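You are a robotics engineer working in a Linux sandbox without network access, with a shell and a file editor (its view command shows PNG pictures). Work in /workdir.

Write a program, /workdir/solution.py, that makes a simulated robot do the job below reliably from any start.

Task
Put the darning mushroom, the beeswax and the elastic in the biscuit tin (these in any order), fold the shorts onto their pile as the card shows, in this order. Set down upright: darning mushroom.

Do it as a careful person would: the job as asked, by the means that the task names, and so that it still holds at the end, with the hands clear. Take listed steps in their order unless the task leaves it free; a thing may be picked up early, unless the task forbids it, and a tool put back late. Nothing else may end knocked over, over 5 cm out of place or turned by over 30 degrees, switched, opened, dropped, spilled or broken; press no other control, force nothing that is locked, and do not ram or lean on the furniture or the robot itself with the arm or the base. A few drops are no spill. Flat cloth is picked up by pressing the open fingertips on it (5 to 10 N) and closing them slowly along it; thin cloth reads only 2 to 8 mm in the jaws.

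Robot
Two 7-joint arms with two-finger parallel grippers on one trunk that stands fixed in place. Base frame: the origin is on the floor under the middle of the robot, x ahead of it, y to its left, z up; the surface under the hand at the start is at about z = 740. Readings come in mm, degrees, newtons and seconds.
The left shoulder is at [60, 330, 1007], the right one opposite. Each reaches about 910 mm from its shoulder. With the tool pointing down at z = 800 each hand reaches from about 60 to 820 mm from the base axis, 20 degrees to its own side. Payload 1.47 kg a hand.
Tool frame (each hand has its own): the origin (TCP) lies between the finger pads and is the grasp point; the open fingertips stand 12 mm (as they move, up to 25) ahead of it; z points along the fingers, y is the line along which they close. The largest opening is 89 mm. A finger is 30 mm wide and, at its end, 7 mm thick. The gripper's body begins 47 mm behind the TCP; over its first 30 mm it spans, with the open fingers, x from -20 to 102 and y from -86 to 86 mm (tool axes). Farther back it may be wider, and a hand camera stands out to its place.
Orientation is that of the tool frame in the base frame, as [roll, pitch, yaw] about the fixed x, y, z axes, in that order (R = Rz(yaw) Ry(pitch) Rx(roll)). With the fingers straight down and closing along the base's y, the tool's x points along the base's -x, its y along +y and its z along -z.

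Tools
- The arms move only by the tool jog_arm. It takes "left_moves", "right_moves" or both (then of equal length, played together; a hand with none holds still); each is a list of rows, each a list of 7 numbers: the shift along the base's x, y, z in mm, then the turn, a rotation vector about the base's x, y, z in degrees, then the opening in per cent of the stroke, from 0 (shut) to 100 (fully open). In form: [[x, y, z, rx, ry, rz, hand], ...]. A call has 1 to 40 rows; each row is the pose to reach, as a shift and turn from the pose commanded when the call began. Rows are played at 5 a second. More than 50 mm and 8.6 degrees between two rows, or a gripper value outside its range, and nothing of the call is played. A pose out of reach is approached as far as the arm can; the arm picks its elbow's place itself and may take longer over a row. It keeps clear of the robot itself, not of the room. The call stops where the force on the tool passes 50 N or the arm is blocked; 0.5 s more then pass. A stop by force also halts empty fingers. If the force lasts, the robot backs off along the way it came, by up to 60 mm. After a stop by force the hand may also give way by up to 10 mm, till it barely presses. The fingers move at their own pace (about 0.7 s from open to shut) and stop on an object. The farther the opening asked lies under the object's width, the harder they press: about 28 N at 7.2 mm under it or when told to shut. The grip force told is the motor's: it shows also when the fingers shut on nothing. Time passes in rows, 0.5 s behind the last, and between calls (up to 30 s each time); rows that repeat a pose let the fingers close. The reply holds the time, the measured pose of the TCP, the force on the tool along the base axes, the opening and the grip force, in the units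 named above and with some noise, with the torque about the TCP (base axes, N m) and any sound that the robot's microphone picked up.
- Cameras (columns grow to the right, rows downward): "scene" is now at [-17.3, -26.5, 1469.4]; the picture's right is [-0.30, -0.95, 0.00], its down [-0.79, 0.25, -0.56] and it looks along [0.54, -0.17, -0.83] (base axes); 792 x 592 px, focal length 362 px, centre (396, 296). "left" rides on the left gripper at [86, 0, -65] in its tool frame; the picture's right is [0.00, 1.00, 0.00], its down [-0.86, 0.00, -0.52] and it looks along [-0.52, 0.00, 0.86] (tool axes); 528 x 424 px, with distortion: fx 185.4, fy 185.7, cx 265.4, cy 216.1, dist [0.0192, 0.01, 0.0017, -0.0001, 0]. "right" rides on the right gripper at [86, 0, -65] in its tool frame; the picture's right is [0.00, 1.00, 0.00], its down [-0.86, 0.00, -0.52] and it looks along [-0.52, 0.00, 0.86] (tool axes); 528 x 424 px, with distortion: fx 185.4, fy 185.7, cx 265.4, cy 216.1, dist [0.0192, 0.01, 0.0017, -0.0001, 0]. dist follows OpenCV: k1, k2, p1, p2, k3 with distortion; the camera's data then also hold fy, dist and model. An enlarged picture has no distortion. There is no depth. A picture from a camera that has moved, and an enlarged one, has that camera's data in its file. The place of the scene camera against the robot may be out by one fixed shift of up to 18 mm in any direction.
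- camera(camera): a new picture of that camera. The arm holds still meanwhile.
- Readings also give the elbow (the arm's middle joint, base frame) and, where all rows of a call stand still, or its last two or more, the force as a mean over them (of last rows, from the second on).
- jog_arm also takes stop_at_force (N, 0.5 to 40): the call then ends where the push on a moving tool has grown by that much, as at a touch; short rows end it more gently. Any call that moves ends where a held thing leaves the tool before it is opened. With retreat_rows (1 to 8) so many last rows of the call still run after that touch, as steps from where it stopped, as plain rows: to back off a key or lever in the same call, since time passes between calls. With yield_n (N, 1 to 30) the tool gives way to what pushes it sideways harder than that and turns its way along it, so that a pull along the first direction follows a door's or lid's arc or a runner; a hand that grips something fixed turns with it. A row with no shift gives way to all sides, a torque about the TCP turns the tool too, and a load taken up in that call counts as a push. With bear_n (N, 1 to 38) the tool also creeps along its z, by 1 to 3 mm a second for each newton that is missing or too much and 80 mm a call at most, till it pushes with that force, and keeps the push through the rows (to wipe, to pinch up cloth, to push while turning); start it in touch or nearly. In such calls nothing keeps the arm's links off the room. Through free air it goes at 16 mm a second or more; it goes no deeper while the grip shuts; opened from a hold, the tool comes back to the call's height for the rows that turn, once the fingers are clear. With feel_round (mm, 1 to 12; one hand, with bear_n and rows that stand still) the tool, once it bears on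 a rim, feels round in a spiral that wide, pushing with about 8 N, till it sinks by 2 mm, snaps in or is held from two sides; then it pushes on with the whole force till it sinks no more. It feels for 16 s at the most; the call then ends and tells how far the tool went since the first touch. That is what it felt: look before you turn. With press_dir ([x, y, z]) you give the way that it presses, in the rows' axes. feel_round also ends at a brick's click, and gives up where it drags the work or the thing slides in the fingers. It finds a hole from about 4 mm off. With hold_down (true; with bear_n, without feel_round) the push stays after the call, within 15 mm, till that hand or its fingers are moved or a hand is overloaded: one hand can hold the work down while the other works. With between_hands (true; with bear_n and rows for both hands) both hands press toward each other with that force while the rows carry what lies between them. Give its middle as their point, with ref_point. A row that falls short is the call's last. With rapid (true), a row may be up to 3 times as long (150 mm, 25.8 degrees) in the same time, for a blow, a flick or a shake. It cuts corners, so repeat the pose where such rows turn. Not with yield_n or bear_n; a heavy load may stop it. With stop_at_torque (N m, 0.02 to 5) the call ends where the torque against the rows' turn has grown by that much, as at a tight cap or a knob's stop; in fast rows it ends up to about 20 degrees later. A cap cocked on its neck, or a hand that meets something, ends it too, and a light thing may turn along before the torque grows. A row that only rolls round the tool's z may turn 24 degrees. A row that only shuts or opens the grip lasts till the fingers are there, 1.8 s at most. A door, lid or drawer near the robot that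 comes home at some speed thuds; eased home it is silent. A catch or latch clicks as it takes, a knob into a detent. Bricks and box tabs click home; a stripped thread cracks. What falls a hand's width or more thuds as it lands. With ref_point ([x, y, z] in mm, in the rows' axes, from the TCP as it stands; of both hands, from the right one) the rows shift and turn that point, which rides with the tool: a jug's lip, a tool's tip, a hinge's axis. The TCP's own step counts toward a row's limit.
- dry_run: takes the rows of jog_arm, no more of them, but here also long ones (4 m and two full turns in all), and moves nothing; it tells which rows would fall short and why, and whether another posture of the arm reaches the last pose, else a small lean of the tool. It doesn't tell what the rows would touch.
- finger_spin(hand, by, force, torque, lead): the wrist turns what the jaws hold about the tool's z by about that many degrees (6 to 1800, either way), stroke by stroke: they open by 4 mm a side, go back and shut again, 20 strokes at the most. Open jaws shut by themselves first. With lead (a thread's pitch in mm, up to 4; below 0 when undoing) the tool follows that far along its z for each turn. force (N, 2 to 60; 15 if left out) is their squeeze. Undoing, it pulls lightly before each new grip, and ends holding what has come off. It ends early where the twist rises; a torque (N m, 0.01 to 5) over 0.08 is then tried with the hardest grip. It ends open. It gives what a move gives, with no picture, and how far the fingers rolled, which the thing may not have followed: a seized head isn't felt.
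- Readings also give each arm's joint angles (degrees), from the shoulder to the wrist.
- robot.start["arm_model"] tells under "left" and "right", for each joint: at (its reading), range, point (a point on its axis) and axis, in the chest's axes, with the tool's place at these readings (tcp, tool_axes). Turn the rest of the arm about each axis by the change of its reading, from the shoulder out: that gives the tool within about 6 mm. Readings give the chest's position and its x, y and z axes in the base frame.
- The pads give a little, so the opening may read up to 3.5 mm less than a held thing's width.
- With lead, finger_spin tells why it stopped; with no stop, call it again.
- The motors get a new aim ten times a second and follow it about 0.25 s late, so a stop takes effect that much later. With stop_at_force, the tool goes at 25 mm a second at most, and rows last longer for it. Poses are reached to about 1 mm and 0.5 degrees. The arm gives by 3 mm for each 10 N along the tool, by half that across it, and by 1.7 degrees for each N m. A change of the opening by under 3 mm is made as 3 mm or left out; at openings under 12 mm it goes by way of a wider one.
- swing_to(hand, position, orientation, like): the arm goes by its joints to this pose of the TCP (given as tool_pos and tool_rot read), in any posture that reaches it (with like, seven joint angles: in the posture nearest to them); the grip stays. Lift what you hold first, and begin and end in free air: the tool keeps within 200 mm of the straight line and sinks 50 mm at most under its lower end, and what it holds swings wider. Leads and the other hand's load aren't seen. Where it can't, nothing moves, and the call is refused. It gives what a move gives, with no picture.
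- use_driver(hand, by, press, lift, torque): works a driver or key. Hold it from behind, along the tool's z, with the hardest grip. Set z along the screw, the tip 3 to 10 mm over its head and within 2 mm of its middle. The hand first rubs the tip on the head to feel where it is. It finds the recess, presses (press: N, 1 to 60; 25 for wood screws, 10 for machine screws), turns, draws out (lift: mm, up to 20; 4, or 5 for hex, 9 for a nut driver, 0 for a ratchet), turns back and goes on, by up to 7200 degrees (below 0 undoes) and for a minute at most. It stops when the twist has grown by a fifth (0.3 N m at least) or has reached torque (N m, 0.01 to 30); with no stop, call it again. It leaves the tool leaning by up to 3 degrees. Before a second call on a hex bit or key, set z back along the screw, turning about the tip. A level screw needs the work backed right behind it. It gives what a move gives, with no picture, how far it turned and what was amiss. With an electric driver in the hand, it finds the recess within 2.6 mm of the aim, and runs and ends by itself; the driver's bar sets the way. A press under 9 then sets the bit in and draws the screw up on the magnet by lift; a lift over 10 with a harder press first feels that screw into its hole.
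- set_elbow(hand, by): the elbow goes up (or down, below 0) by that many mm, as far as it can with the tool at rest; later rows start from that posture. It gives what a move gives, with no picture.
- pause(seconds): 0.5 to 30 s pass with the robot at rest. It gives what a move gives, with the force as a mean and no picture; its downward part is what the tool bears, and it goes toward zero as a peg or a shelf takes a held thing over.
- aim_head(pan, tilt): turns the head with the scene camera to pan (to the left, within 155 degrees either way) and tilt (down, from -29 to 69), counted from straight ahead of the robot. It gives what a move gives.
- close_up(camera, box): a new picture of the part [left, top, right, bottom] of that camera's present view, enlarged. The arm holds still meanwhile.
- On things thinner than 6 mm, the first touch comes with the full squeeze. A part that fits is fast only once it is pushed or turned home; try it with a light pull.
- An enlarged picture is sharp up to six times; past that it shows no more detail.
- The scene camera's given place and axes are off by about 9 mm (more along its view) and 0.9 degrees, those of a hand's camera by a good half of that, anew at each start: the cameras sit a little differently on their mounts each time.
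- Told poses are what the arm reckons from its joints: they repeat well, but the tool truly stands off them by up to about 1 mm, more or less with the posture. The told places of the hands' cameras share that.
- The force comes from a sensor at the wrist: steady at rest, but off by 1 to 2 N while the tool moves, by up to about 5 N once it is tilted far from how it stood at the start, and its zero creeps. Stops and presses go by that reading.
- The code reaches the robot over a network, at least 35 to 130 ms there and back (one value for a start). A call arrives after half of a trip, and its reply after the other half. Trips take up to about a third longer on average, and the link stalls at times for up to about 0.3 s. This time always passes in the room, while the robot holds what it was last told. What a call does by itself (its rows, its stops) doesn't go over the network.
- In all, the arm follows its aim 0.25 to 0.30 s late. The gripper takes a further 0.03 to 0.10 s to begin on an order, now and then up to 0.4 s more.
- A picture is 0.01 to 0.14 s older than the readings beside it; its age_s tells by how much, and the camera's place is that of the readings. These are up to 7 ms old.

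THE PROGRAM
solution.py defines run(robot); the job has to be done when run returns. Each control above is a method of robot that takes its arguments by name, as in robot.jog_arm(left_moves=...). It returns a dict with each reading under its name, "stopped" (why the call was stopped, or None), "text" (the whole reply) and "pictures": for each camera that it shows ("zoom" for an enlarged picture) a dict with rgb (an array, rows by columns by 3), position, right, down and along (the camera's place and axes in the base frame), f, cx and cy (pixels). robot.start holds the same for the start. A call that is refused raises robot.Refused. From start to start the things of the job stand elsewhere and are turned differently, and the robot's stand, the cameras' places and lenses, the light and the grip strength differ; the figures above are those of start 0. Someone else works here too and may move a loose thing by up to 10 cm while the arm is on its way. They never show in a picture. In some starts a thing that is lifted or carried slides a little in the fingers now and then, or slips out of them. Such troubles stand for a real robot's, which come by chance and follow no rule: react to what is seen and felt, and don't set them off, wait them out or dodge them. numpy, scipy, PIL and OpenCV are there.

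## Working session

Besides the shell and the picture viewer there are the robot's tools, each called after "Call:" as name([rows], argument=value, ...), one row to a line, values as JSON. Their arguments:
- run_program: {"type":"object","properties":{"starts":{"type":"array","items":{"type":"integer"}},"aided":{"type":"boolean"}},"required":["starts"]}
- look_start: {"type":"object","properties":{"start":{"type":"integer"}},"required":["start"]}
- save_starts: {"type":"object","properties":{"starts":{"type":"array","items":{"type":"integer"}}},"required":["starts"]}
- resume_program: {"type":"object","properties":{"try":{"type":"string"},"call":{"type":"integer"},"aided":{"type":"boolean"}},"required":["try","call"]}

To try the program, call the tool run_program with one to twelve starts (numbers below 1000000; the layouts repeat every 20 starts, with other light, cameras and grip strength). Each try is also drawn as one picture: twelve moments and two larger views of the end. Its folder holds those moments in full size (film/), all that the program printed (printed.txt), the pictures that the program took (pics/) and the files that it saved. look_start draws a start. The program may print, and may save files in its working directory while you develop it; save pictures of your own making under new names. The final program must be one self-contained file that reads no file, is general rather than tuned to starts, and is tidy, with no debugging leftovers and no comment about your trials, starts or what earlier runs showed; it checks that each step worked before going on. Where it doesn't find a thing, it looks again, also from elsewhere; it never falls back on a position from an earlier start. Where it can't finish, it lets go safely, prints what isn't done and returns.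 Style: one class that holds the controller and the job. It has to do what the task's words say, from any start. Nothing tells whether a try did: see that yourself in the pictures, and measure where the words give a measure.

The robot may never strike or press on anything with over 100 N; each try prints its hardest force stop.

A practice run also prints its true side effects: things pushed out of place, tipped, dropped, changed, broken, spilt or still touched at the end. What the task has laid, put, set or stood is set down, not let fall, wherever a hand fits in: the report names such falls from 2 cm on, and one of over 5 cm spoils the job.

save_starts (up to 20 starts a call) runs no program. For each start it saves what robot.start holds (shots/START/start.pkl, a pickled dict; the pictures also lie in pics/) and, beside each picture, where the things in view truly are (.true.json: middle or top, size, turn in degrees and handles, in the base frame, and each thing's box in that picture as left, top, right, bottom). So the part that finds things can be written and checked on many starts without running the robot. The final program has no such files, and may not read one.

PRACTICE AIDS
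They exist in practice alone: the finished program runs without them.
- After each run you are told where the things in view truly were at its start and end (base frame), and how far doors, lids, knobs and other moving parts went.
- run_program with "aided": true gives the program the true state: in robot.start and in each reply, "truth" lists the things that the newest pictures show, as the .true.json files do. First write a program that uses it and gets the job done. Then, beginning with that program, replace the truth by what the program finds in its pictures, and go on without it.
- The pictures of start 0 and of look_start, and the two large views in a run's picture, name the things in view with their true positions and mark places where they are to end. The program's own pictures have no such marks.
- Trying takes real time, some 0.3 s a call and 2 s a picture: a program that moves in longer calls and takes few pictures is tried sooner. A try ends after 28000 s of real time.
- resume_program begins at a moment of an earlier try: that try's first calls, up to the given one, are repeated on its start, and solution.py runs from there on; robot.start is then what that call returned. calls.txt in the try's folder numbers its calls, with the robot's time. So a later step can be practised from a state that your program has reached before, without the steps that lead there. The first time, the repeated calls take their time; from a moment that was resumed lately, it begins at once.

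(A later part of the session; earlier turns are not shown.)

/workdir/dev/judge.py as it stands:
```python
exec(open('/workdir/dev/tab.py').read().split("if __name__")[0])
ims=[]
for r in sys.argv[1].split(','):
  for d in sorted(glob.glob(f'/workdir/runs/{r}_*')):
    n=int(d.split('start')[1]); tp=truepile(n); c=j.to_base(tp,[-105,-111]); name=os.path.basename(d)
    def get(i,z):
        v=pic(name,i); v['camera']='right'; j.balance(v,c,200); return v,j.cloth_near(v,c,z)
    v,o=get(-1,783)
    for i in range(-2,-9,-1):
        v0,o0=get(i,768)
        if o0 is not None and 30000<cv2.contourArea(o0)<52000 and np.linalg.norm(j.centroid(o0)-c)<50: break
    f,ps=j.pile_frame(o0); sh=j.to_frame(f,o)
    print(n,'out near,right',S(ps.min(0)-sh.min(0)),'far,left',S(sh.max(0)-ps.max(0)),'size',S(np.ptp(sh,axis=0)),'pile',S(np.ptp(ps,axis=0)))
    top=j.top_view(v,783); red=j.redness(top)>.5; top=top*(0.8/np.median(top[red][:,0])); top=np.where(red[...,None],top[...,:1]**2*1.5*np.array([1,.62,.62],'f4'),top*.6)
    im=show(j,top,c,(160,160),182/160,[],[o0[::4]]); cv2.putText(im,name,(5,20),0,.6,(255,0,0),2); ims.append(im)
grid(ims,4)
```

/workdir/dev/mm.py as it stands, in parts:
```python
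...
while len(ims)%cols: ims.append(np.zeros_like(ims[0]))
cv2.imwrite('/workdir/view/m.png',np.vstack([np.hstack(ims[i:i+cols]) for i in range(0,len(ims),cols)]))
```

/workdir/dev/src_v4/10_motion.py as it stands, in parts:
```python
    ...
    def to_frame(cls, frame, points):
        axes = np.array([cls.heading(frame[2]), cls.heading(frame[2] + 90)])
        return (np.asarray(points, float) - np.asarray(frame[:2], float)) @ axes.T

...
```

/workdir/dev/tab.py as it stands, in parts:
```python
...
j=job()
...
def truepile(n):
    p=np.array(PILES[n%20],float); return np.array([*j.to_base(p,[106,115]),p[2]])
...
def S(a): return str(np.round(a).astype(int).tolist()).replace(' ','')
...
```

```bash
cd /workdir && python3 dev/judge.py 082 && cat > dev/ends.py <<'EOF'
exec(open('/workdir/dev/tab.py').read().split("if __name__")[0])
E={440:[[637,-793,772],[645,-832,786],[699,-770,776],[696,-767,791],[726,-631,781]],
442:[[759,-753,772],[764,-811,772],[822,-764,776],[811,-761,798],[857,-634,787]],
445:[[705,-631,772],[725,-691,769],[780,-629,776],[776,-601,802],[801,-484,776]],
446:[[645,-634,772],[665,-660,777],[745,-615,774],[738,-600,802],[804,-486,783]],
447:[[666,-637,774],[715,-681,769],[759,-609,777],[749,-574,797],[747,-463,773]],
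449:[[725,-699,772],[749,-743,767],[787,-666,776],[780,-643,801],[778,-520,775]],
450:[[620,-802,772],[679,-820,772],[720,-753,775],[722,-751,787],[732,-615,780]],
451:[[670,-658,772],[715,-684,772],[758,-603,774],[747,-593,802],[737,-461,781]],
456:[[680,-688,772],[727,-711,771],[748,-624,774],[736,-621,800],[703,-488,780]],
458:[[601,-734,772],[650,-767,774],[691,-686,773],[682,-680,795],[669,-544,782]],
441:[[643,-623,772],[661,-631,775],[708,-554,774],[700,-545,795],[696,-410,781]],
443:[[525,-681,772],[566,-699,774],[616,-628,774],[614,-634,783],[639,-497,784]]}
for k in E: print(k,S([[*j.to_frame(truepile(k),p[:2]),p[2]] for p in E[k]]))
EOF
python3 dev/ends.py; python3 dev/lay.py | sed 's/lean@60.*\] \[/ [/' 
```

```text
440 out near,right [1,-5] far,left [-4,0] size [204,210] pile [207,215]
441 out near,right [3,-5] far,left [-2,-3] size [212,213] pile [211,221]
442 out near,right [-2,-5] far,left [5,2] size [218,217] pile [214,220]
443 out near,right [1,-5] far,left [-4,2] size [210,219] pile [212,222]
445 out near,right [1,-7] far,left [-3,-2] size [216,219] pile [219,228]
446 out near,right [7,-6] far,left [-4,0] size [224,224] pile [221,230]
447 out near,right [3,-5] far,left [-3,0] size [213,218] pile [213,223]
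449 out near,right [-1,-7] far,left [-4,2] size [211,220] pile [216,225]
450 out near,right [12,-6] far,left [4,1] size [229,218] pile [213,224]
451 out near,right [2,-5] far,left [2,-4] size [217,215] pile [212,224]
456 out near,right [0,-4] far,left [-3,-1] size [206,214] pile [208,219]
458 out near,right [7,-5] far,left [1,-3] size [225,221] pile [217,228]
440 [[-66,-174,772],[-52,-211,786],[-9,-141,776],[-12,-139,791],[-4,0,781]]
442 [[-66,-144,772],[-47,-199,772],[-2,-140,776],[-13,-139,798],[1,-5,787]]
445 [[-80,-163,772],[-53,-220,769],[-6,-152,776],[-13,-125,802],[-3,-6,776]]
446 [[-87,-200,772],[-58,-215,777],[-3,-142,774],[-16,-131,802],[-2,0,783]]
447 [[-98,-171,774],[-51,-218,769],[-4,-148,777],[-12,-113,797],[-8,-2,773]]
449 [[-69,-177,772],[-48,-222,767],[-5,-148,776],[-10,-125,801],[-4,-2,775]]
450 [[-113,-194,772],[-54,-214,772],[-11,-148,775],[-9,-146,787],[6,-11,780]]
451 [[-100,-187,772],[-60,-221,772],[-3,-149,774],[-12,-137,802],[4,-6,781]]
456 [[-86,-183,772],[-48,-219,771],[-1,-143,774],[-12,-136,800],[-2,1,780]]
458 [[-96,-176,772],[-54,-217,774],[1,-144,773],[-7,-136,795],[4,0,782]]
441 [[-73,-206,772],[-56,-216,775],[-2,-143,774],[-9,-134,795],[-1,1,781]]
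443 [[-90,-198,772],[-47,-210,774],[-8,-132,774],[-9,-139,783],[-3,0,784]]
0 (607, -729, -9) az-yaw -23 over 60 lean 40 aside 48  ['[[-73,-181,772],[-49,-219,772],[-2,-145,774],[-12,-129,802],[-5,2,778]]']
1 (602, -535, 5) az-yaw -21 over 60 lean 18 aside 39  ['[[-73,-208,772],[-53,-216,780],[-1,-145,774],[-14,-140,798],[3,-3,783]]']
2 (727, -715, -14) az-yaw -14 over 0 lean 48 aside 20  ['[[-99,-145,772],[-68,-155,772],[-4,-141,774],[-13,-142,799],[2,-8,788]]']
3 (521, -597, -8) az-yaw -18 over 60 lean 8 aside 35  ['[[-55,-205,772],[-35,-210,776],[-8,-138,775],[-12,-138,789],[-4,0,782]]']
4 (577, -605, 1) az-yaw -24 over 60 lean 18 aside 39  []
5 (685, -580, -7) az-yaw -13 over 60 lean 38 aside 47  []
6 (662, -549, -24) az-yaw 2 over 60 lean 30 aside 44  []
7 (655, -581, 3) az-yaw -22 over 60 lean 32 aside 45  []
8 (473, -659, 5) az-yaw -35 over 60 lean 2 aside 33  []
9 (684, -640, 4) az-yaw -26 over 45 lean 42 aside 42  []
10 (624, -723, 2) az-yaw -31 over 45 lean 40 aside 41  []
11 (650, -589, 11) az-yaw -29 over 60 lean 32 aside 45  []
12 (508, -667, -2) az-yaw -28 over 60 lean 12 aside 37  ['[[-66,-209,772],[-52,-218,781],[0,-141,773],[-8,-142,787],[-1,3,780]]']
13 (606, -533, -24) az-yaw 2 over 60 lean 18 aside 39  ['[[-77,-210,772],[-51,-211,776],[-2,-138,773],[-9,-138,796],[3,1,784]]']
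14 (548, -638, -2) az-yaw -25 over 60 lean 16 aside 38  ['[[-82,-212,772],[-53,-213,776],[-1,-143,773],[-9,-143,793],[4,-4,784]]']
15 (567, -531, 22) az-yaw -35 over 60 lean 6 aside 34  ['[[-75,-182,772],[-48,-217,775],[3,-142,774],[-7,-131,801],[-3,2,782]]']
16 (640, -630, 18) az-yaw -38 over 60 lean 34 aside 46  ['[[-94,-161,772],[-53,-224,774],[0,-144,774],[-8,-135,798],[-2,2,781]]']
17 (491, -645, 29) az-yaw -52 over 60 lean 0 aside 32  ['[[-68,-213,772],[-53,-218,778],[0,-139,773],[-7,-145,785],[2,-1,784]]']
18 (581, -676, 10) az-yaw -36 over 60 lean 26 aside 42  ['[[-76,-193,772],[-52,-222,778],[0,-146,774],[-6,-135,795],[-1,-1,779]]']
19 (614, -535, 25) az-yaw -37 over 60 lean 18 aside 39  ['[[-71,-214,772],[-56,-218,776],[-1,-145,774],[-10,-144,796],[5,-9,785]]']
```

View /workdir/view/o.png

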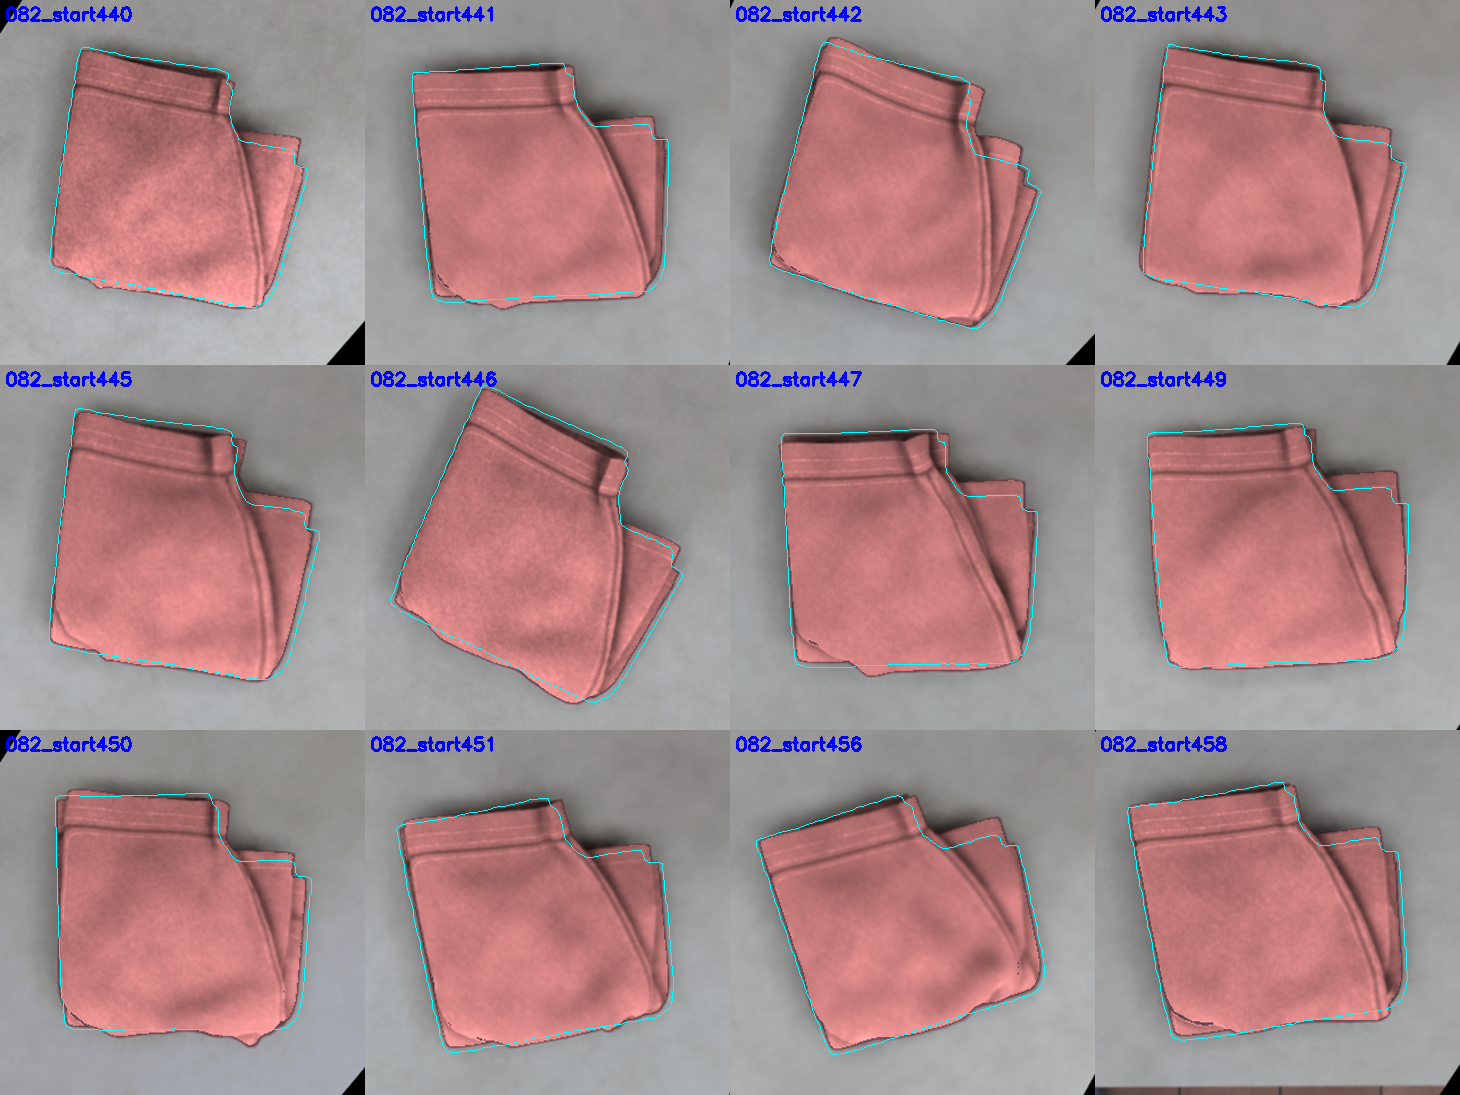

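```bash
cd /workdir && python3 dev/judge.py 073
```

```text
400 out near,right [3,-7] far,left [0,-3] size [225,222] pile [222,232]
401 out near,right [6,-1] far,left [0,4] size [220,227] pile [214,224]
402 out near,right [4,-7] far,left [7,1] size [233,221] pile [222,227]
403 out near,right [-1,-6] far,left [7,1] size [221,221] pile [216,226]
404 out near,right [3,-6] far,left [0,3] size [226,231] pile [223,235]
405 out near,right [2,-7] far,left [1,2] size [220,221] pile [216,226]
406 out near,right [0,-7] far,left [-4,-3] size [214,219] pile [219,229]
407 out near,right [0,-7] far,left [5,-4] size [230,226] pile [225,237]
408 out near,right [7,-1] far,left [-4,1] size [217,225] pile [214,226]
409 out near,right [2,-5] far,left [1,1] size [215,218] pile [211,221]
410 out near,right [7,-6] far,left [-3,5] size [220,224] pile [216,226]
411 out near,right [0,-6] far,left [-4,-4] size [210,215] pile [214,225]
```

View /workdir/view/o.png

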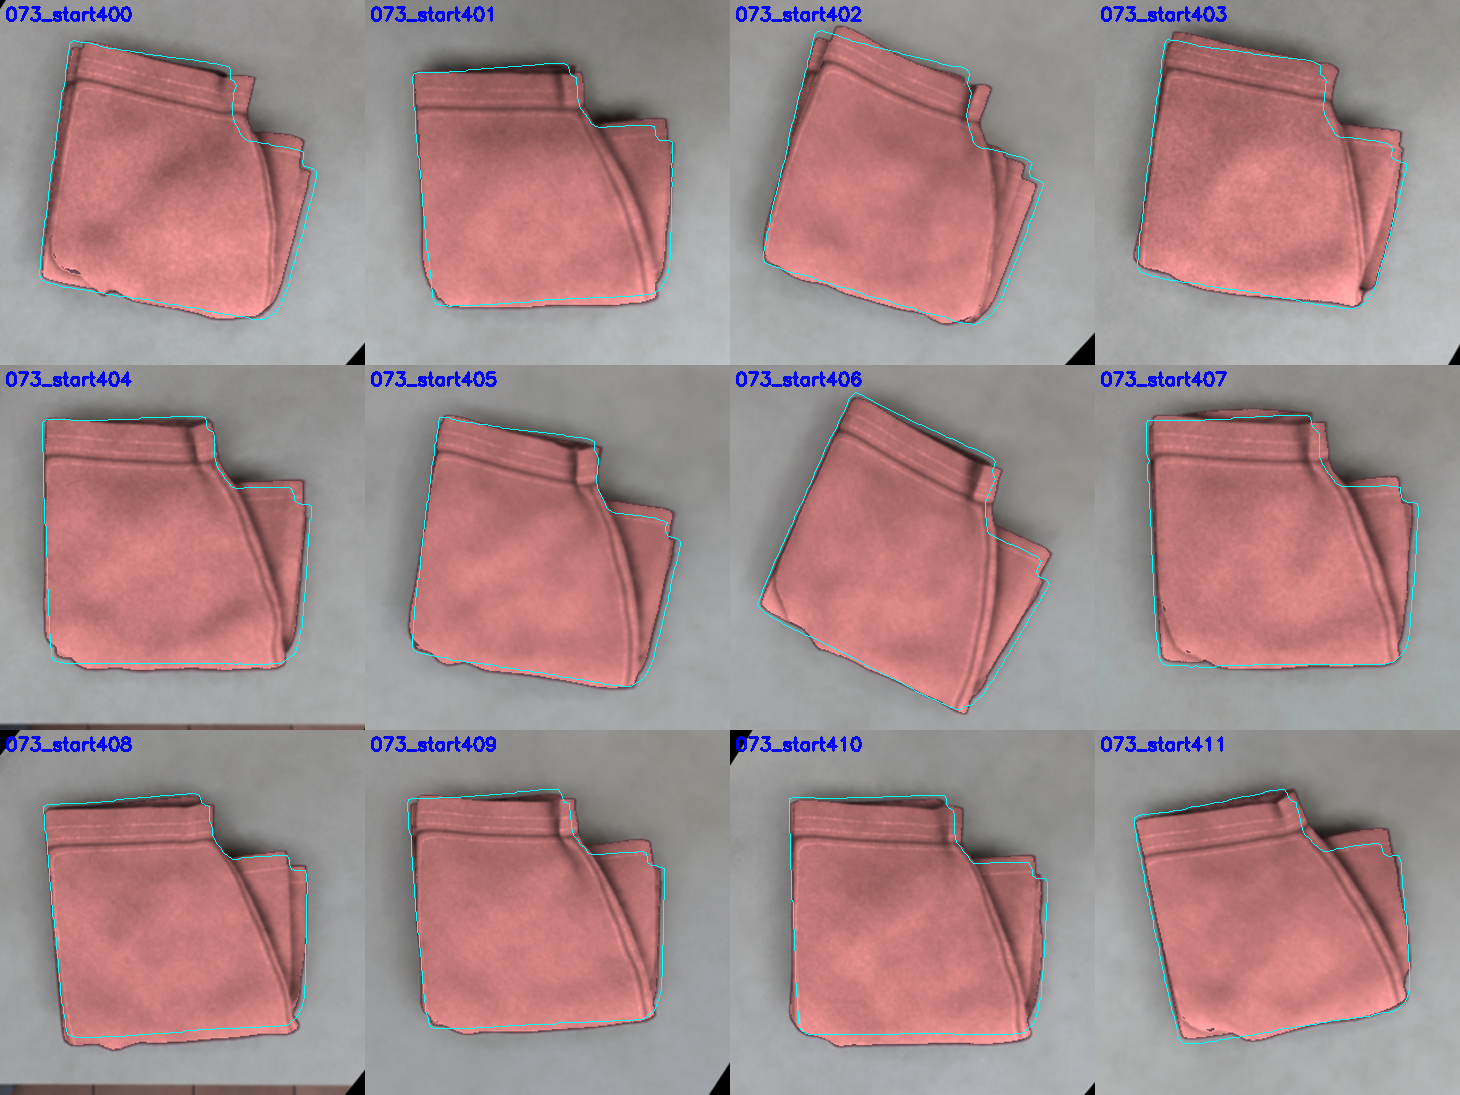

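```bash
cd /workdir && ls start0 start0/pics pics view | head -60; cat dev/hs.py; cat dev/sz.py; cat dev/r_pat.py
```

```text
pics:

start0:
pics

start0/pics:
000_left.json
000_left.png
000_right.json
000_right.png
000_scene.json
000_scene.png

view:
a.png
all.png
m.png
o.png
s0.png
s1.png
s2.png
s3.png
s4.png
exec(open('/workdir/dev/off.py').read())
import os,time
def sweep(j,V,pile,zs=np.arange(736,830,2.),z0=785):
    U,W=np.meshgrid(np.arange(35,-245,-.5),np.arange(30,-250,-.5),indexing='ij'); xy=j.to_base(pile,np.stack([U,W],-1)); S=[]
    G=[np.log(np.asarray(v['rgb'],'f4').sum(2)+10) for v in V]; G=[cv2.GaussianBlur(g,(0,0),.9)-cv2.GaussianBlur(g,(0,0),5) for g in G]
    G=[g/np.sqrt(cv2.GaussianBlur(g*g,(0,0),6)+1e-6) for g in G]
    for z in zs:
        I=[cv2.remap(g,j.project(v,np.dstack([xy,np.full(U.shape,z)])).astype('f4'),None,cv2.INTER_LINEAR) for g,v in zip(G,V)]
        S.append(cv2.GaussianBlur(I[0]*I[1]+I[0]*I[2]+I[1]*I[2],(0,0),7)/3)
    S=np.array(S); Z=zs[S.argmax(0)]
    rgb=cv2.remap(np.asarray(V[0]['rgb']),j.project(V[0],np.dstack([xy,cv2.medianBlur(Z.astype('f4'),5)*0+z0])).astype('f4'),None,cv2.INTER_LINEAR)
    return Z,S.max(0),rgb
if __name__=='__main__':
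  top=[];bot=[]
  for r in sys.argv[1].split(','):
    if r=='-': r=os.path.basename(sorted(glob.glob('/workdir/runs/*'))[-1])[:3]
    for f in sorted(glob.glob(f'/workdir/runs/{r}_*/{sys.argv[2]}.pkl')):
        k=pickle.load(open(f,'rb')); j=job(); j.camera_error=k['err']; dz=31*(k["c"][1]>-400); Z,S,rgb=sweep(j,k["views"],k["pile"],z0=785-dz)
        im=cv2.applyColorMap(np.clip((Z-765+dz)*255/56,0,255).astype('u1'),cv2.COLORMAP_TURBO); im[S<.12]=0
        g=rgb[...,0].astype('f4'); g=np.clip((g/np.median(g[200:400,100:350]))**2*140,0,255); red=rgb[...,0]>1.3*rgb[...,1]; g=np.where(red[...,None],g[...,None]*[.7,.7,1.1],60).clip(0,255).astype('u1')
        z=(Z+dz)[(S>.15)&(Z+dz>779)&(Z+dz<825)&cv2.erode((red*1).astype("u1"),np.ones((25,25))).astype(bool)]; tag=f.split('/')[-2][4:]+' '+f.split('/')[-1][:-4]
        if len(z): print(tag,'pct10,50,90,99',np.percentile(z,[10,50,90,99]),'q',np.median(S).round(2))
        for a,L in((g,top),(im,bot)):
            cv2.polylines(a,[np.array([(2*(30-v),2*(35-u)) for u,v in k['ps'][::4]]).astype('i4')],True,(255,255,255),1)
            T=[t for t in k['truth'] if t['name']=='red shorts']
            for p in (T[0]['own_corners']+[T[0]['neck']] if T else []):
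                u,v=j.to_frame(k['pile'],p[:2]); cv2.drawMarker(a,(int(2*(30-v)),int(2*(35-u))),(0,255,0),cv2.MARKER_CROSS,13,2)
            a=cv2.resize(a,(290,290),interpolation=cv2.INTER_AREA); cv2.putText(a,tag,(5,14),0,.5,(0,255,255),1); L.append(a)
  grid(top+bot,len(top))
exec(open('/workdir/dev/tab.py').read().split("if __name__")[0])
for r in sys.argv[1].split(','):
  for d in sorted(glob.glob(f'/workdir/runs/{r}_*')):
    if not os.path.exists(d+'/f3.pkl'): continue
    k=pickle.load(open(d+'/f3.pkl','rb')); n=int(d.split('start')[1]); tp=truepile(n); t=shorts(k)
    C=j.to_frame(tp,np.array(t['corners'])[:,:2]); A=np.vstack([C,pts(t,tp)[:,:2]])
    C=C[np.argsort(np.arctan2(*(C-C.mean(0)).T))]
    F=[x for x in k['truth'] if 'folded red' in x['name']]
    print(os.path.basename(d)[:3],n,'corners',S(C),'extent',S(np.ptp(A,axis=0)),'piles',[(S(j.to_frame(tp,x['centre'][:2])),S(x['size']),round(x['yaw']+90-tp[2])) for x in F],'seen',S(k['ps'].min(0)),S(k['ps'].max(0)),'err',S(j.to_frame(tp,k['pile'][:2])))
def S(a): return str(np.round(a).astype(int).tolist()).replace(' ','')
def pts(j,fr): t=j.cloth(); return np.array([[*j.to_frame(fr,p[:2]),p[2]] for p in t['own_corners']+[t['neck']]])
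def which(j,pat='050'):
    import glob
    C=lambda T:np.array([t for t in T if t['name']=='red shorts'][0]['own_corners'])
    return min(glob.glob(f'/workdir/runs/{pat}_*'),key=lambda s:abs(C(pickle.load(open(f'{s}/f3.pkl','rb'))['truth'])-C(j.robot.truth)).sum())
def pat(j,pile,u,v,turn,grip=45,force=3,first=False):
    j.grip['right']=grip; xy=j.to_base(pile,[u,v])
    pose=j.tip_pose(xy,818,j.wrist_yaw('right',xy,pile[2]+turn)); pose=j.tip_pose(xy,818,pose[3],j.lean_to_reach('right',pose))
    if first: j.swing('right',j.at_height(pose,pose[2]+60))
    j.go('right',pose); j.touch_down('right',pose[2]-55,force); z=j.tcp('right')[2]-pose[2]+818; j.rise('right',pose[2]); print(f"{z:.0f}>{j.cloth()['top_z']:.0f}",end=' ')
```

View /workdir/runs/082_start447/film.png

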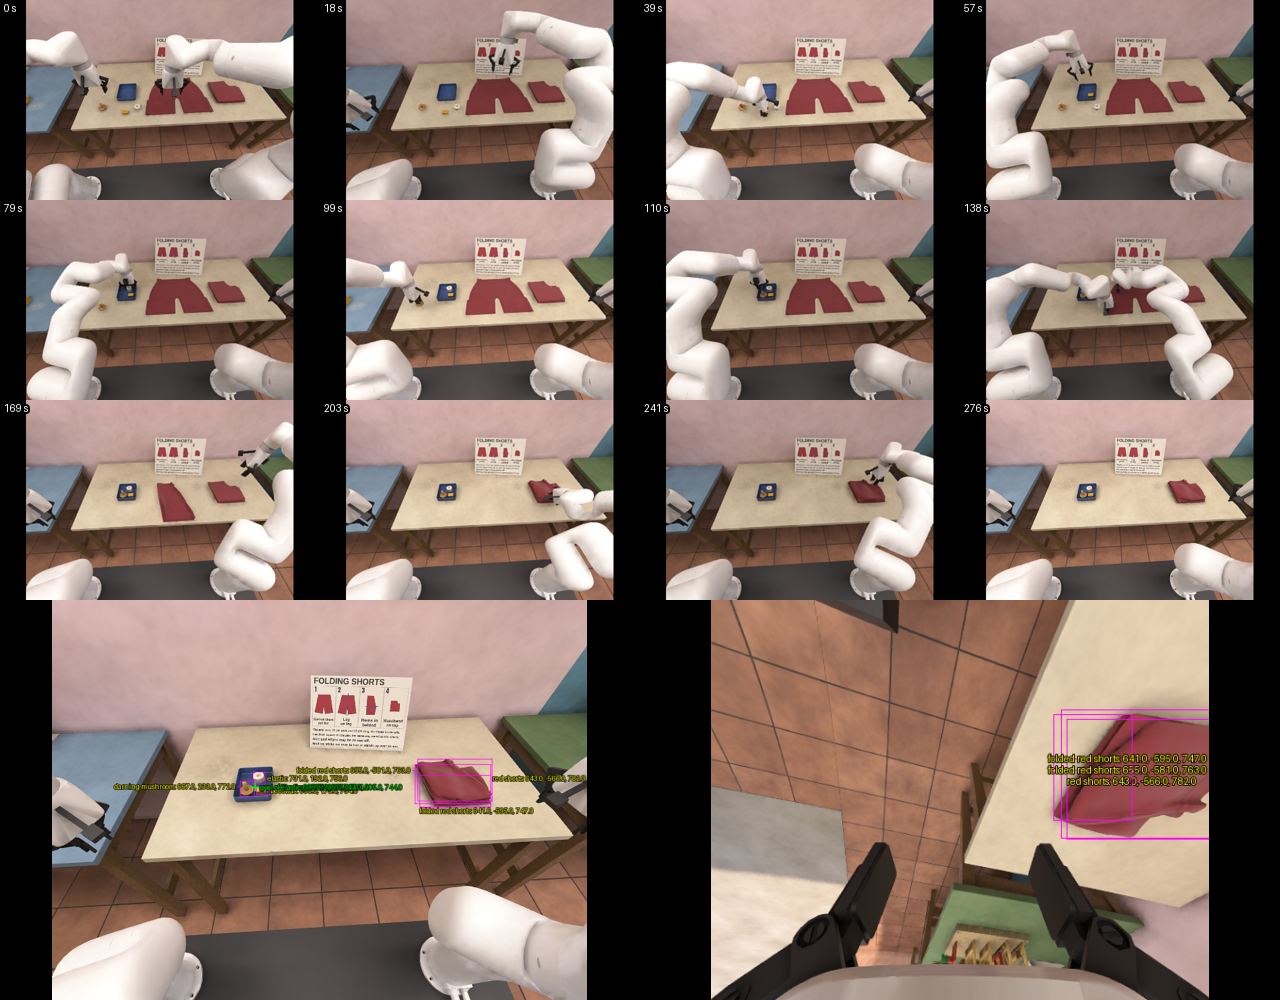

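```bash
cd /workdir && ls runs/082_start447/film runs/082_start447/pics | tr '\n' ' '; python3 - <<'EOF'
import glob,cv2,numpy as np
ims=[]
for d in sorted(glob.glob('runs/082_*')):
    fs=sorted(glob.glob(d+'/film/*.png'))
    im=cv2.imread(fs[-1]); 
    if not ims: print(fs[-3:],im.shape)
    f=im.astype('f4'); red=(f[...,2]>1.9*f[...,1])&(f[...,2]>1.6*f[...,0])&(f[...,2]>60)
    red=cv2.morphologyEx(red.astype('u1'),cv2.MORPH_OPEN,np.ones((7,7)))
    n,lab,st,c=cv2.connectedComponentsWithStats(red)
    k=1+np.argmax(st[1:,4]); x,y=c[k].astype(int)
    im=cv2.copyMakeBorder(im,100,100,100,100,0)[y+100-55:y+100+55,x+100-80:x+100+80]
    im=cv2.resize(im,None,fx=2.4,fy=2.4,interpolation=cv2.INTER_CUBIC); cv2.putText(im,d[-3:],(5,20),0,.6,(255,0,0),2); ims.append(im)
cv2.imwrite('view/m.png',np.vstack([np.hstack(ims[i:i+4]) for i in range(0,12,4)]))
EOF
```

```text
runs/082_start447/film: 00_0s.png 01_18s.png 02_39s.png 03_57s.png 04_79s.png 05_99s.png 06_110s.png 07_138s.png 08_169s.png 09_203s.png 10_241s.png 11_276s.png  runs/082_start447/pics: 000_left.json 000_left.png 000_right.json 000_right.png 000_scene.json 000_scene.png 004_zoom.json 004_zoom.png 005_zoom.json 005_zoom.png 007_zoom.json 007_zoom.png 010_zoom.json 010_zoom.png 014_zoom.json 014_zoom.png 016_zoom.json 016_zoom.png 019_zoom.json 019_zoom.png 021_zoom.json 021_zoom.png 024_zoom.json 024_zoom.png 026_zoom.json 026_zoom.png 034_zoom.json 034_zoom.png 043_zoom.json 043_zoom.png 045_zoom.json 045_zoom.png 047_zoom.json 047_zoom.png 055_zoom.json 055_zoom.png 064_zoom.json 064_zoom.png 066_zoom.json 066_zoom.png 068_zoom.json 068_zoom.png 076_zoom.json 076_zoom.png 085_zoom.json 085_zoom.png 089_zoom.json 089_zoom.png 090_zoom.json 090_zoom.png 094_zoom.json 094_zoom.png 102_zoom.json 102_zoom.png 114_zoom.json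 114_zoom.png 118_zoom.json 118_zoom.png 120_zoom.json 120_zoom.png 122_zoom.json 122_zoom.png 181_zoom.json 181_zoom.png ['runs/082_start440/film/09_192s.png', 'runs/082_start440/film/10_229s.png', 'runs/082_start440/film/11_267s.png'] (400, 640, 3)
```

View /workdir/view/m.png

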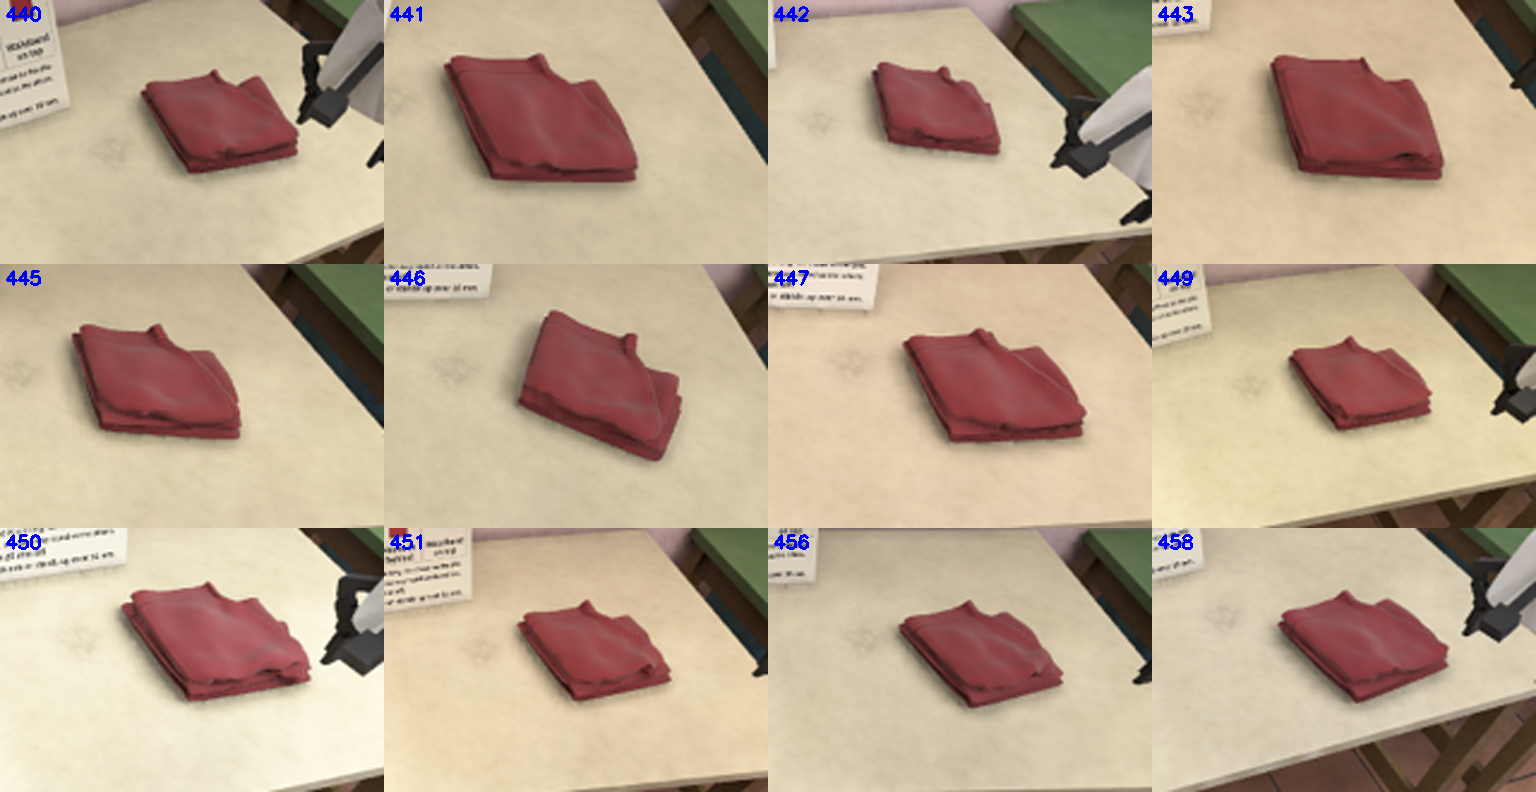

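```bash
cd /workdir && ls -lt --time-style=+%H:%M dev/r_*.py | awk '{print $6,$7}' | tr '\n' ' '; cat dev/devjob.py; for f in r_w r_x r_y r_p3 r_f1; do echo "--- $f"; cat dev/$f.py; done
```

```text
17:38 dev/r_z.py 17:06 dev/r_y.py 16:54 dev/r_look.py 15:56 dev/r_x.py 15:35 dev/r_w.py 14:51 dev/r_v.py 10:31 dev/r_l2.py 09:47 dev/r_pat.py 09:11 dev/r_l1.py 08:41 dev/r_p3.py 08:31 dev/r_p2.py 07:49 dev/r_all.py 06:05 dev/r_f2.py 05:29 dev/r_sv.py 05:24 dev/r_f1.py 

import pickle,time,os,traceback
class Spy:
    def __init__(s,r): s.r=r; s.start=r.start; s.Refused=r.Refused; s.truth=r.start.get('truth',[]); s.n=0; s.log=open('log.txt','w'); s.t0=time.time(); s.views=[]
    def __getattr__(s,name):
        def f(**kw):
            try: r=getattr(s.r,name)(**kw)
            except s.Refused as e: print('REFUSED',name,e); raise
            s.n+=1
            if r.get('truth'): s.truth=r['truth']
            if name in('jog_arm','swing_to'):
                print(s.n,name,r['clock'],{k:v for k,v in kw.items() if 'moves' not in k and name=='jog_arm'},*[f"{h[0]} {r[h+'_tool_pos']} F{r[h+'_contact_force']} o{r[h+'_opening']} g{r[h+'_gripper_force']} {[int(j) for j in r[h+'_joint angles']]} e{[int(j) for j in r[h+'_elbow']]}" for h in('left','right') if h+'_moves' in kw or kw.get('hand')==h],(r['stopped'] or '')[:90],file=s.log,flush=True)
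                for l in r['text'].split('\n'):
                    if 'joints allow' in l: continue
                    if ':' not in l[:45] or 'reach' in l or 'sound' in l or 'heard' in l or 'micro' in l: print('!!',s.n,l[:140])
            return r
        return f
class DevJob(Job):
    V={}
    def __init__(s,robot): super().__init__(Spy(robot)); s.ops=[]
    def __new__(cls,robot):
        if set(robot.start['pictures'])!={'left','right','scene'}:
            robot.start['pictures']=pickle.load(open('/workdir/shots/0/start.pkl','rb'))['pictures']
    def cloth(s):
        for t in s.robot.truth:
            if t['name']=='red shorts': return t
    def log(s,*a): print(s.robot.n,*a,file=s.robot.log,flush=True)
    def keep(s,name,**kw):
        kw={k:({a:b for a,b in v.items() if a!='colour'} if isinstance(v,dict) else v) for k,v in kw.items()}
        pickle.dump(dict(kw,err=s.camera_error,mount=s.mount,lens=s.lens,truth=s.robot.truth,n=s.robot.n,places=s.places),open(name+'.pkl','wb'))
    def load(s,f):
        k=pickle.load(open(f,'rb')); s.camera_error=k['err']; s.mount=k['mount']; s.lens=k['lens']; s.places=k['places']
        for h in s.SIDE: s.grip[h]=0 if s.state[h+'_gripper_force']>5 or s.opening(h)<12 else min(100,s.opening(h)/.888)
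        return k
    def look(s,*a): s.last=super().look(*a); return s.last
    def pick(s,name,*a):
        r=super().pick(name,*a); s.log('picked',name,r)
        if not r: print(s.robot.n,'miss',name,end='; ')
        return r
    def follow_tin(s):
        b=s.places['tin']; r=super().follow_tin()
        if r: print(s.robot.n,'tin moved',(s.places['tin']-b).round(),end='; ')
        return r
    def lies_as_seen(s,*a):
        r=super().lies_as_seen(*a)
        if not r: print(s.robot.n,'NOT AS SEEN',end='; ')
        return r
    def pinch(s,poses,*a,**k):
        r=super().pinch(poses,*a,**k); s.ops.append('P'+'/'.join(str(s.opening(h)) for h in poses))
        if not r: print(s.robot.n,'PINCH MISS',end='; ')
        return r
    def move_cloth(s,ways,step):
        try: super().move_cloth(ways,step)
        finally: s.ops.append('/'.join(str(s.opening(h)) for h in ways)); s.log('cloth',s.cloth())
    def take_left_edge(s):
        s.keep('f0'); return super().take_left_edge()
    def find_pile(s,*a):
        s.pile,s.ps=r=super().find_pile(*a); s.keep('fp',view=s.last,c=s.to_base(s.pile,[-105,-110]),pile=s.pile,ps=s.ps,lines=[s.to_base(s.pile,s.ps[::4])]); return r
    def measure_halved(s,frame,shape):
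        corner,outline=r=super().measure_halved(frame,shape); t=s.cloth()
        s.keep('f1',view=s.last,frame=frame,shape=shape,corner=corner,c=s.centroid(outline),pile=s.pile,ps=s.ps); s.n1=s.robot.n
        return r
    def check_pile(s,pile,ps):
        c=s.to_base(pile,[-105,-110])
        try: super().check_pile(pile,ps)
        finally:
            v=s.last; t=s.cloth(); o=s.to_frame(pile,s.cloth_near(v,c,783))
            print(' '.join(s.ops),'ext',o.min(0).round(),o.max(0).round(),*(['top',t['top_z'],str([[*s.to_frame(pile,p[:2]).astype(int).tolist(),int(p[2])] for p in t['own_corners']+[t['neck']]]).replace(' ','')] if t else []))
            s.keep('f3',view=v,c=c,pile=pile,ps=ps,lines=[s.to_base(pile,ps[::4])])
            if s.V.get('stereo',STEREO): stereo(s,pile,'st',ps)
def variant(j,V,key=''):
    k=0
    while True:
        try: os.mkdir(f'/workdir/dev/slots/{key}_{k}'); break
        except FileExistsError: k+=1
    j.V=V[k%len(V)]; j.SECOND_FOLD=dict(j.SECOND_FOLD,**j.V); print('VARIANT',j.V,end=' '); return j.V
def stereo(j,pile,name,ps=None):
    c=j.to_base(pile,[-105,-110]); V=[j.look_from_above('right',c,165,330,90)]; p=j.pose('right')
    a=p[3]
    for d in ((-30,65),(-30,-65)):
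        q=p.copy(); q[:2]=j.to_base([*p[:2],a],d)
        while j.reach_left('right',q)<15: q[:2]-=10*j.heading(j.azimuth('right',q))
        j.go('right',q); V.append(j.look('right',c,165))
    for v in V: v.pop('colour')
    j.keep(name,views=V,c=c,pile=pile,ps=ps)
STEREO=False
def main(j): j.run()
def run(robot): main(DevJob(robot))
--- r_w
def fold_onto_pile(j,frame,shape,pile):
    c=j.to_base(pile,[-106,-115]); key=min(PILES,key=lambda n:np.linalg.norm(c-PILES[n][:2])+2*abs(pile[2]-PILES[n][2]))
    V=dict(hang=165,eu=-184,ev=-91,last=22,over=60,aside=20,a0=0,a1=90,l0=0,l1=60,lean1=42,side0=0,s0=15,s1=50,up=45,yaw0=0,lim=42,y0=15,y1=60,dip=0,margin=15,top=50,force=None); V.update(variant(j,VARIANTS,str(key)))
    turn=j.wrist_yaw('right',j.to_base(pile,[0,-100]),pile[2]-90)-pile[2]; hang=V['hang']
    def held(u,aside,height,lean,side=0,yaw=0):
        xy=j.to_base(pile,[u,V['ev']-aside])
        for forward in range(int(lean),V['top'],2):
            pose=j.tip_pose(xy,768+height,pile[2]+turn+yaw,forward*j.heading(pile[2]+V.get('ly',0)*yaw)+side*j.heading(pile[2]-90))
            if j.reach_left('right',pose)>=V['margin']: break
        return pose
    fw=lambda p:p[4:]@j.heading(pile[2])
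    end=V['eu']; aside=V['aside']; s0=V['side0']
    pinch=j.take_middle(frame,shape,turn)
    j.move_cloth({'right':[j.at_height(pinch,768+hang+60)]},20)
    over=V['force'] if V['force'] is not None else next((u for u in range(V['over'],0,-5) if fw(held(u,aside,hang+V['up'],0,s0))<V['lim']),0)
    span=min(over-end,hang+20)
    j.move_cloth({'right':[held(over,aside,hang+V['up'],0,s0,V['yaw0'])]},25); j.state=j.robot.pause(seconds=2)
    print('over',over,'lean',round(fw(j.pose('right'))),'hang',S(pts(j,pile)[[0,1,4]]-[over,V['ev']-aside,768+hang+V['up']]))
    arc=[held(over-span*np.sin(np.radians(a)),np.interp(a,[V['a0'],V['a1']],[aside,0]),max(hang*np.cos(np.radians(a))-V['dip']*np.interp(a,[0,40,70],[1,1,0]),V['last']),np.interp(a,[V['l0'],V['l1']],[0,V['lean1']]),np.interp(a,[V['s0'],V['s1']],[s0,0]),np.interp(a,[V['y0'],V['y1']],[V['yaw0'],0])) for a in range(0,91,10)]
    j.move_cloth({'right':arc+[held(end,0,V['last'],V['lean1'])]},15)
    j.set_fingers({'right':25},rows=3)
    back=j.pose('right')-np.append(45*j.tool_axes('right')[:,2],np.zeros(3)); j.go('right',back,j.at_height(back,back[2]+60),step=20); j.rise('right',900)
    j.ops=j.ops[-4:-3]
DevJob.fold_onto_pile=fold_onto_pile
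--- r_x
def fold_onto_pile(j,frame,shape,pile):
    c=j.to_base(pile,[-106,-115]); key=min(PILES,key=lambda n:np.linalg.norm(c-PILES[n][:2])+2*abs(pile[2]-PILES[n][2]))
    V=dict(hang=165,eu=-184,ev=-91,last=22,aside=70,a_mid=5,h0=160,h1=148,side=-15,s0=10,s1=50,lim=52,margin=15,top=60,a0=0,a1=90,b=0); V.update(variant(j,VARIANTS,str(key)))
    j.SECOND_FOLD=dict(j.SECOND_FOLD,pinch=(0.56,0.275+V['b']/364)); V['ev']-=V['b']
    turn=j.wrist_yaw('right',j.to_base(pile,[0,-100]),pile[2]-90)-pile[2]; hang=V['hang']; side=V['side']
    def held(u,aside,height,lean,side=0):
        xy=j.to_base(pile,[u,V['ev']-aside])
        for forward in range(int(lean),V['top'],2):
            pose=j.tip_pose(xy,768+height,pile[2]+turn,forward*j.heading(pile[2])+side*j.heading(pile[2]-90))
            if j.reach_left('right',pose)>=V['margin']: break
        return pose
    fw=lambda p:p[4:]@j.heading(pile[2])
    far=lambda aside,h: next(u for u in range(60,-80,-5) if fw(held(u,aside,h,0,side))<V['lim'])
    end=V['eu']; aside=V['aside']; o0=far(aside,hang+45); o1=far(V['a_mid'],V['h1'])
    pinch=j.take_middle(frame,shape,turn)
    j.move_cloth({'right':[j.at_height(pinch,768+hang+60)]},20)
    j.move_cloth({'right':[held(o0,aside,hang+45,0,side)]},25); j.state=j.robot.pause(seconds=2)
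    print('over',o0,o1,'hang',S(pts(j,pile)[[0,1,4]]-[o0,V['ev']-aside,768+hang+45]),end=' ')
    j.move_cloth({'right':[held(o0,aside,V['h0'],0,side),held(o1,V['a_mid'],V['h1'],0,side)]},15)
    print('mid',S(pts(j,pile)[[0,1,4]]))
    span=min(o1-end,hang+20)
    arc=[held(o1-span*np.sin(np.radians(a)),np.interp(a,[V['a0'],V['a1']],[V['a_mid'],0]),np.clip(hang*np.cos(np.radians(a)),V['last'],V['h1']),np.interp(a,[0,60],[0,42]),np.interp(a,[V['s0'],V['s1']],[side,0])) for a in range(10,91,10)]
    j.move_cloth({'right':arc+[held(end,0,V['last'],42)]},15)
    j.set_fingers({'right':25},rows=3)
    back=j.pose('right')-np.append(45*j.tool_axes('right')[:,2],np.zeros(3)); j.go('right',back,j.at_height(back,back[2]+60),step=20); j.rise('right',900)
    j.ops=j.ops[-5:-4]
DevJob.fold_onto_pile=fold_onto_pile
--- r_y
def square_up(j,pile):
    V=j.V; ps=j.ps; middle=j.to_base(pile,-j.FOLDED/2)
    for k in range(2):
        sh=j.to_frame(pile,j.cloth_from_above(middle,778,220,370,90)[1])
        off=ps[ps[:,0]>-32,1].min()-sh[sh[:,0]>-32,1].min()
        print('|off',round(off),'near',round(sh[:,0].min()),S(pts(j,pile)[:,:2]),end=' ')
        if off<11 or k==1: break
        shift=V.get('gain',1.25)*off
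        a,b=j.to_base(pile,[[-30-0.15*shift,-68-shift*0.8],[-30+0.1*shift,-68+shift*0.2]]); turn=np.degrees(shift/170)
        yaw=j.wrist_yaw('right',a,pile[2]-turn/2); lean=j.lean_to_reach('right',j.tip_pose(a,818,yaw),pile[2],22)
        pose=j.tip_pose(a,818,yaw,lean); j.grip['right']=V.get('sg',80)
        j.swing('right',j.at_height(pose,pose[2]+60)); j.go('right',pose); j.touch_down('right',pose[2]-55,force=4)
        j.move({'right':[j.pose('right')+[*(b-a),0,turn,0,0]]},5,bear_n=V.get('sf',6),press_dir=[0,0,-1])
        j.rise('right',pose[2])
    print()
def pat_down(j,pile): square_up(j,pile); Job.pat_down(j,pile)
DevJob.pat_down=pat_down
--- r_p3
def S(a): return str(np.round(a).astype(int).tolist()).replace(' ','')
def pts(j,fr): t=j.cloth(); return np.array([[*j.to_frame(fr,p[:2]),p[2]] for p in t['own_corners']+[t['neck']]])
def main(j):
    k=j.load(SRC+'/f1.pkl'); c=k['corner']; p=j.pose('right')
    for w,a in SCAN:
        P=pts(j,c); u0=P[2:4,0].mean()
        xy=j.to_base(c,[u0-a,-92]); pose=j.tip_pose(xy,748,p[3]); fr=np.array([*xy,c[2]])
        j.grip['right']=100*w/j.STROKE
        j.move({'right':[j.at_height(pose,pose[2]+a_) for a_ in (25,12)]}); j.touch_down('right',pose[2]-15); A=pts(j,fr)
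        j.set_fingers({'right':0},rows=8,bear_n=8,press_dir=[0,0,-1])
        print(w,a,'before',S(A[:,0]),'op',j.opening('right'),'drawn',S((pts(j,fr)-A)[:,0]),'top',j.cloth()['top_z'])
        j.set_fingers({'right':w},rows=8,bear_n=8,press_dir=[0,0,-1]); j.rise('right',800)
--- r_f1
def main(j):
    variant(j,[{},dict(hinge=dict(left=0,right=0)),dict(low=dict(left=50,right=17)),dict(short=dict(left=6,right=6),wipe=1)])
    m=j.calibrate()
    frame,shape=j.garment_frame(j.cloth_near(j.look('scene',m,340),m,744))
    frame,length=j.fold_leg_on_leg(frame,shape)
    c=j.to_base(frame,[length/2,-110])
    v=j.look_from_above('right',c+[40,0],270,380); j.say('fold1'); j.keep('f1',view=v,frame=frame,shape=shape,length=length,c=c)
```

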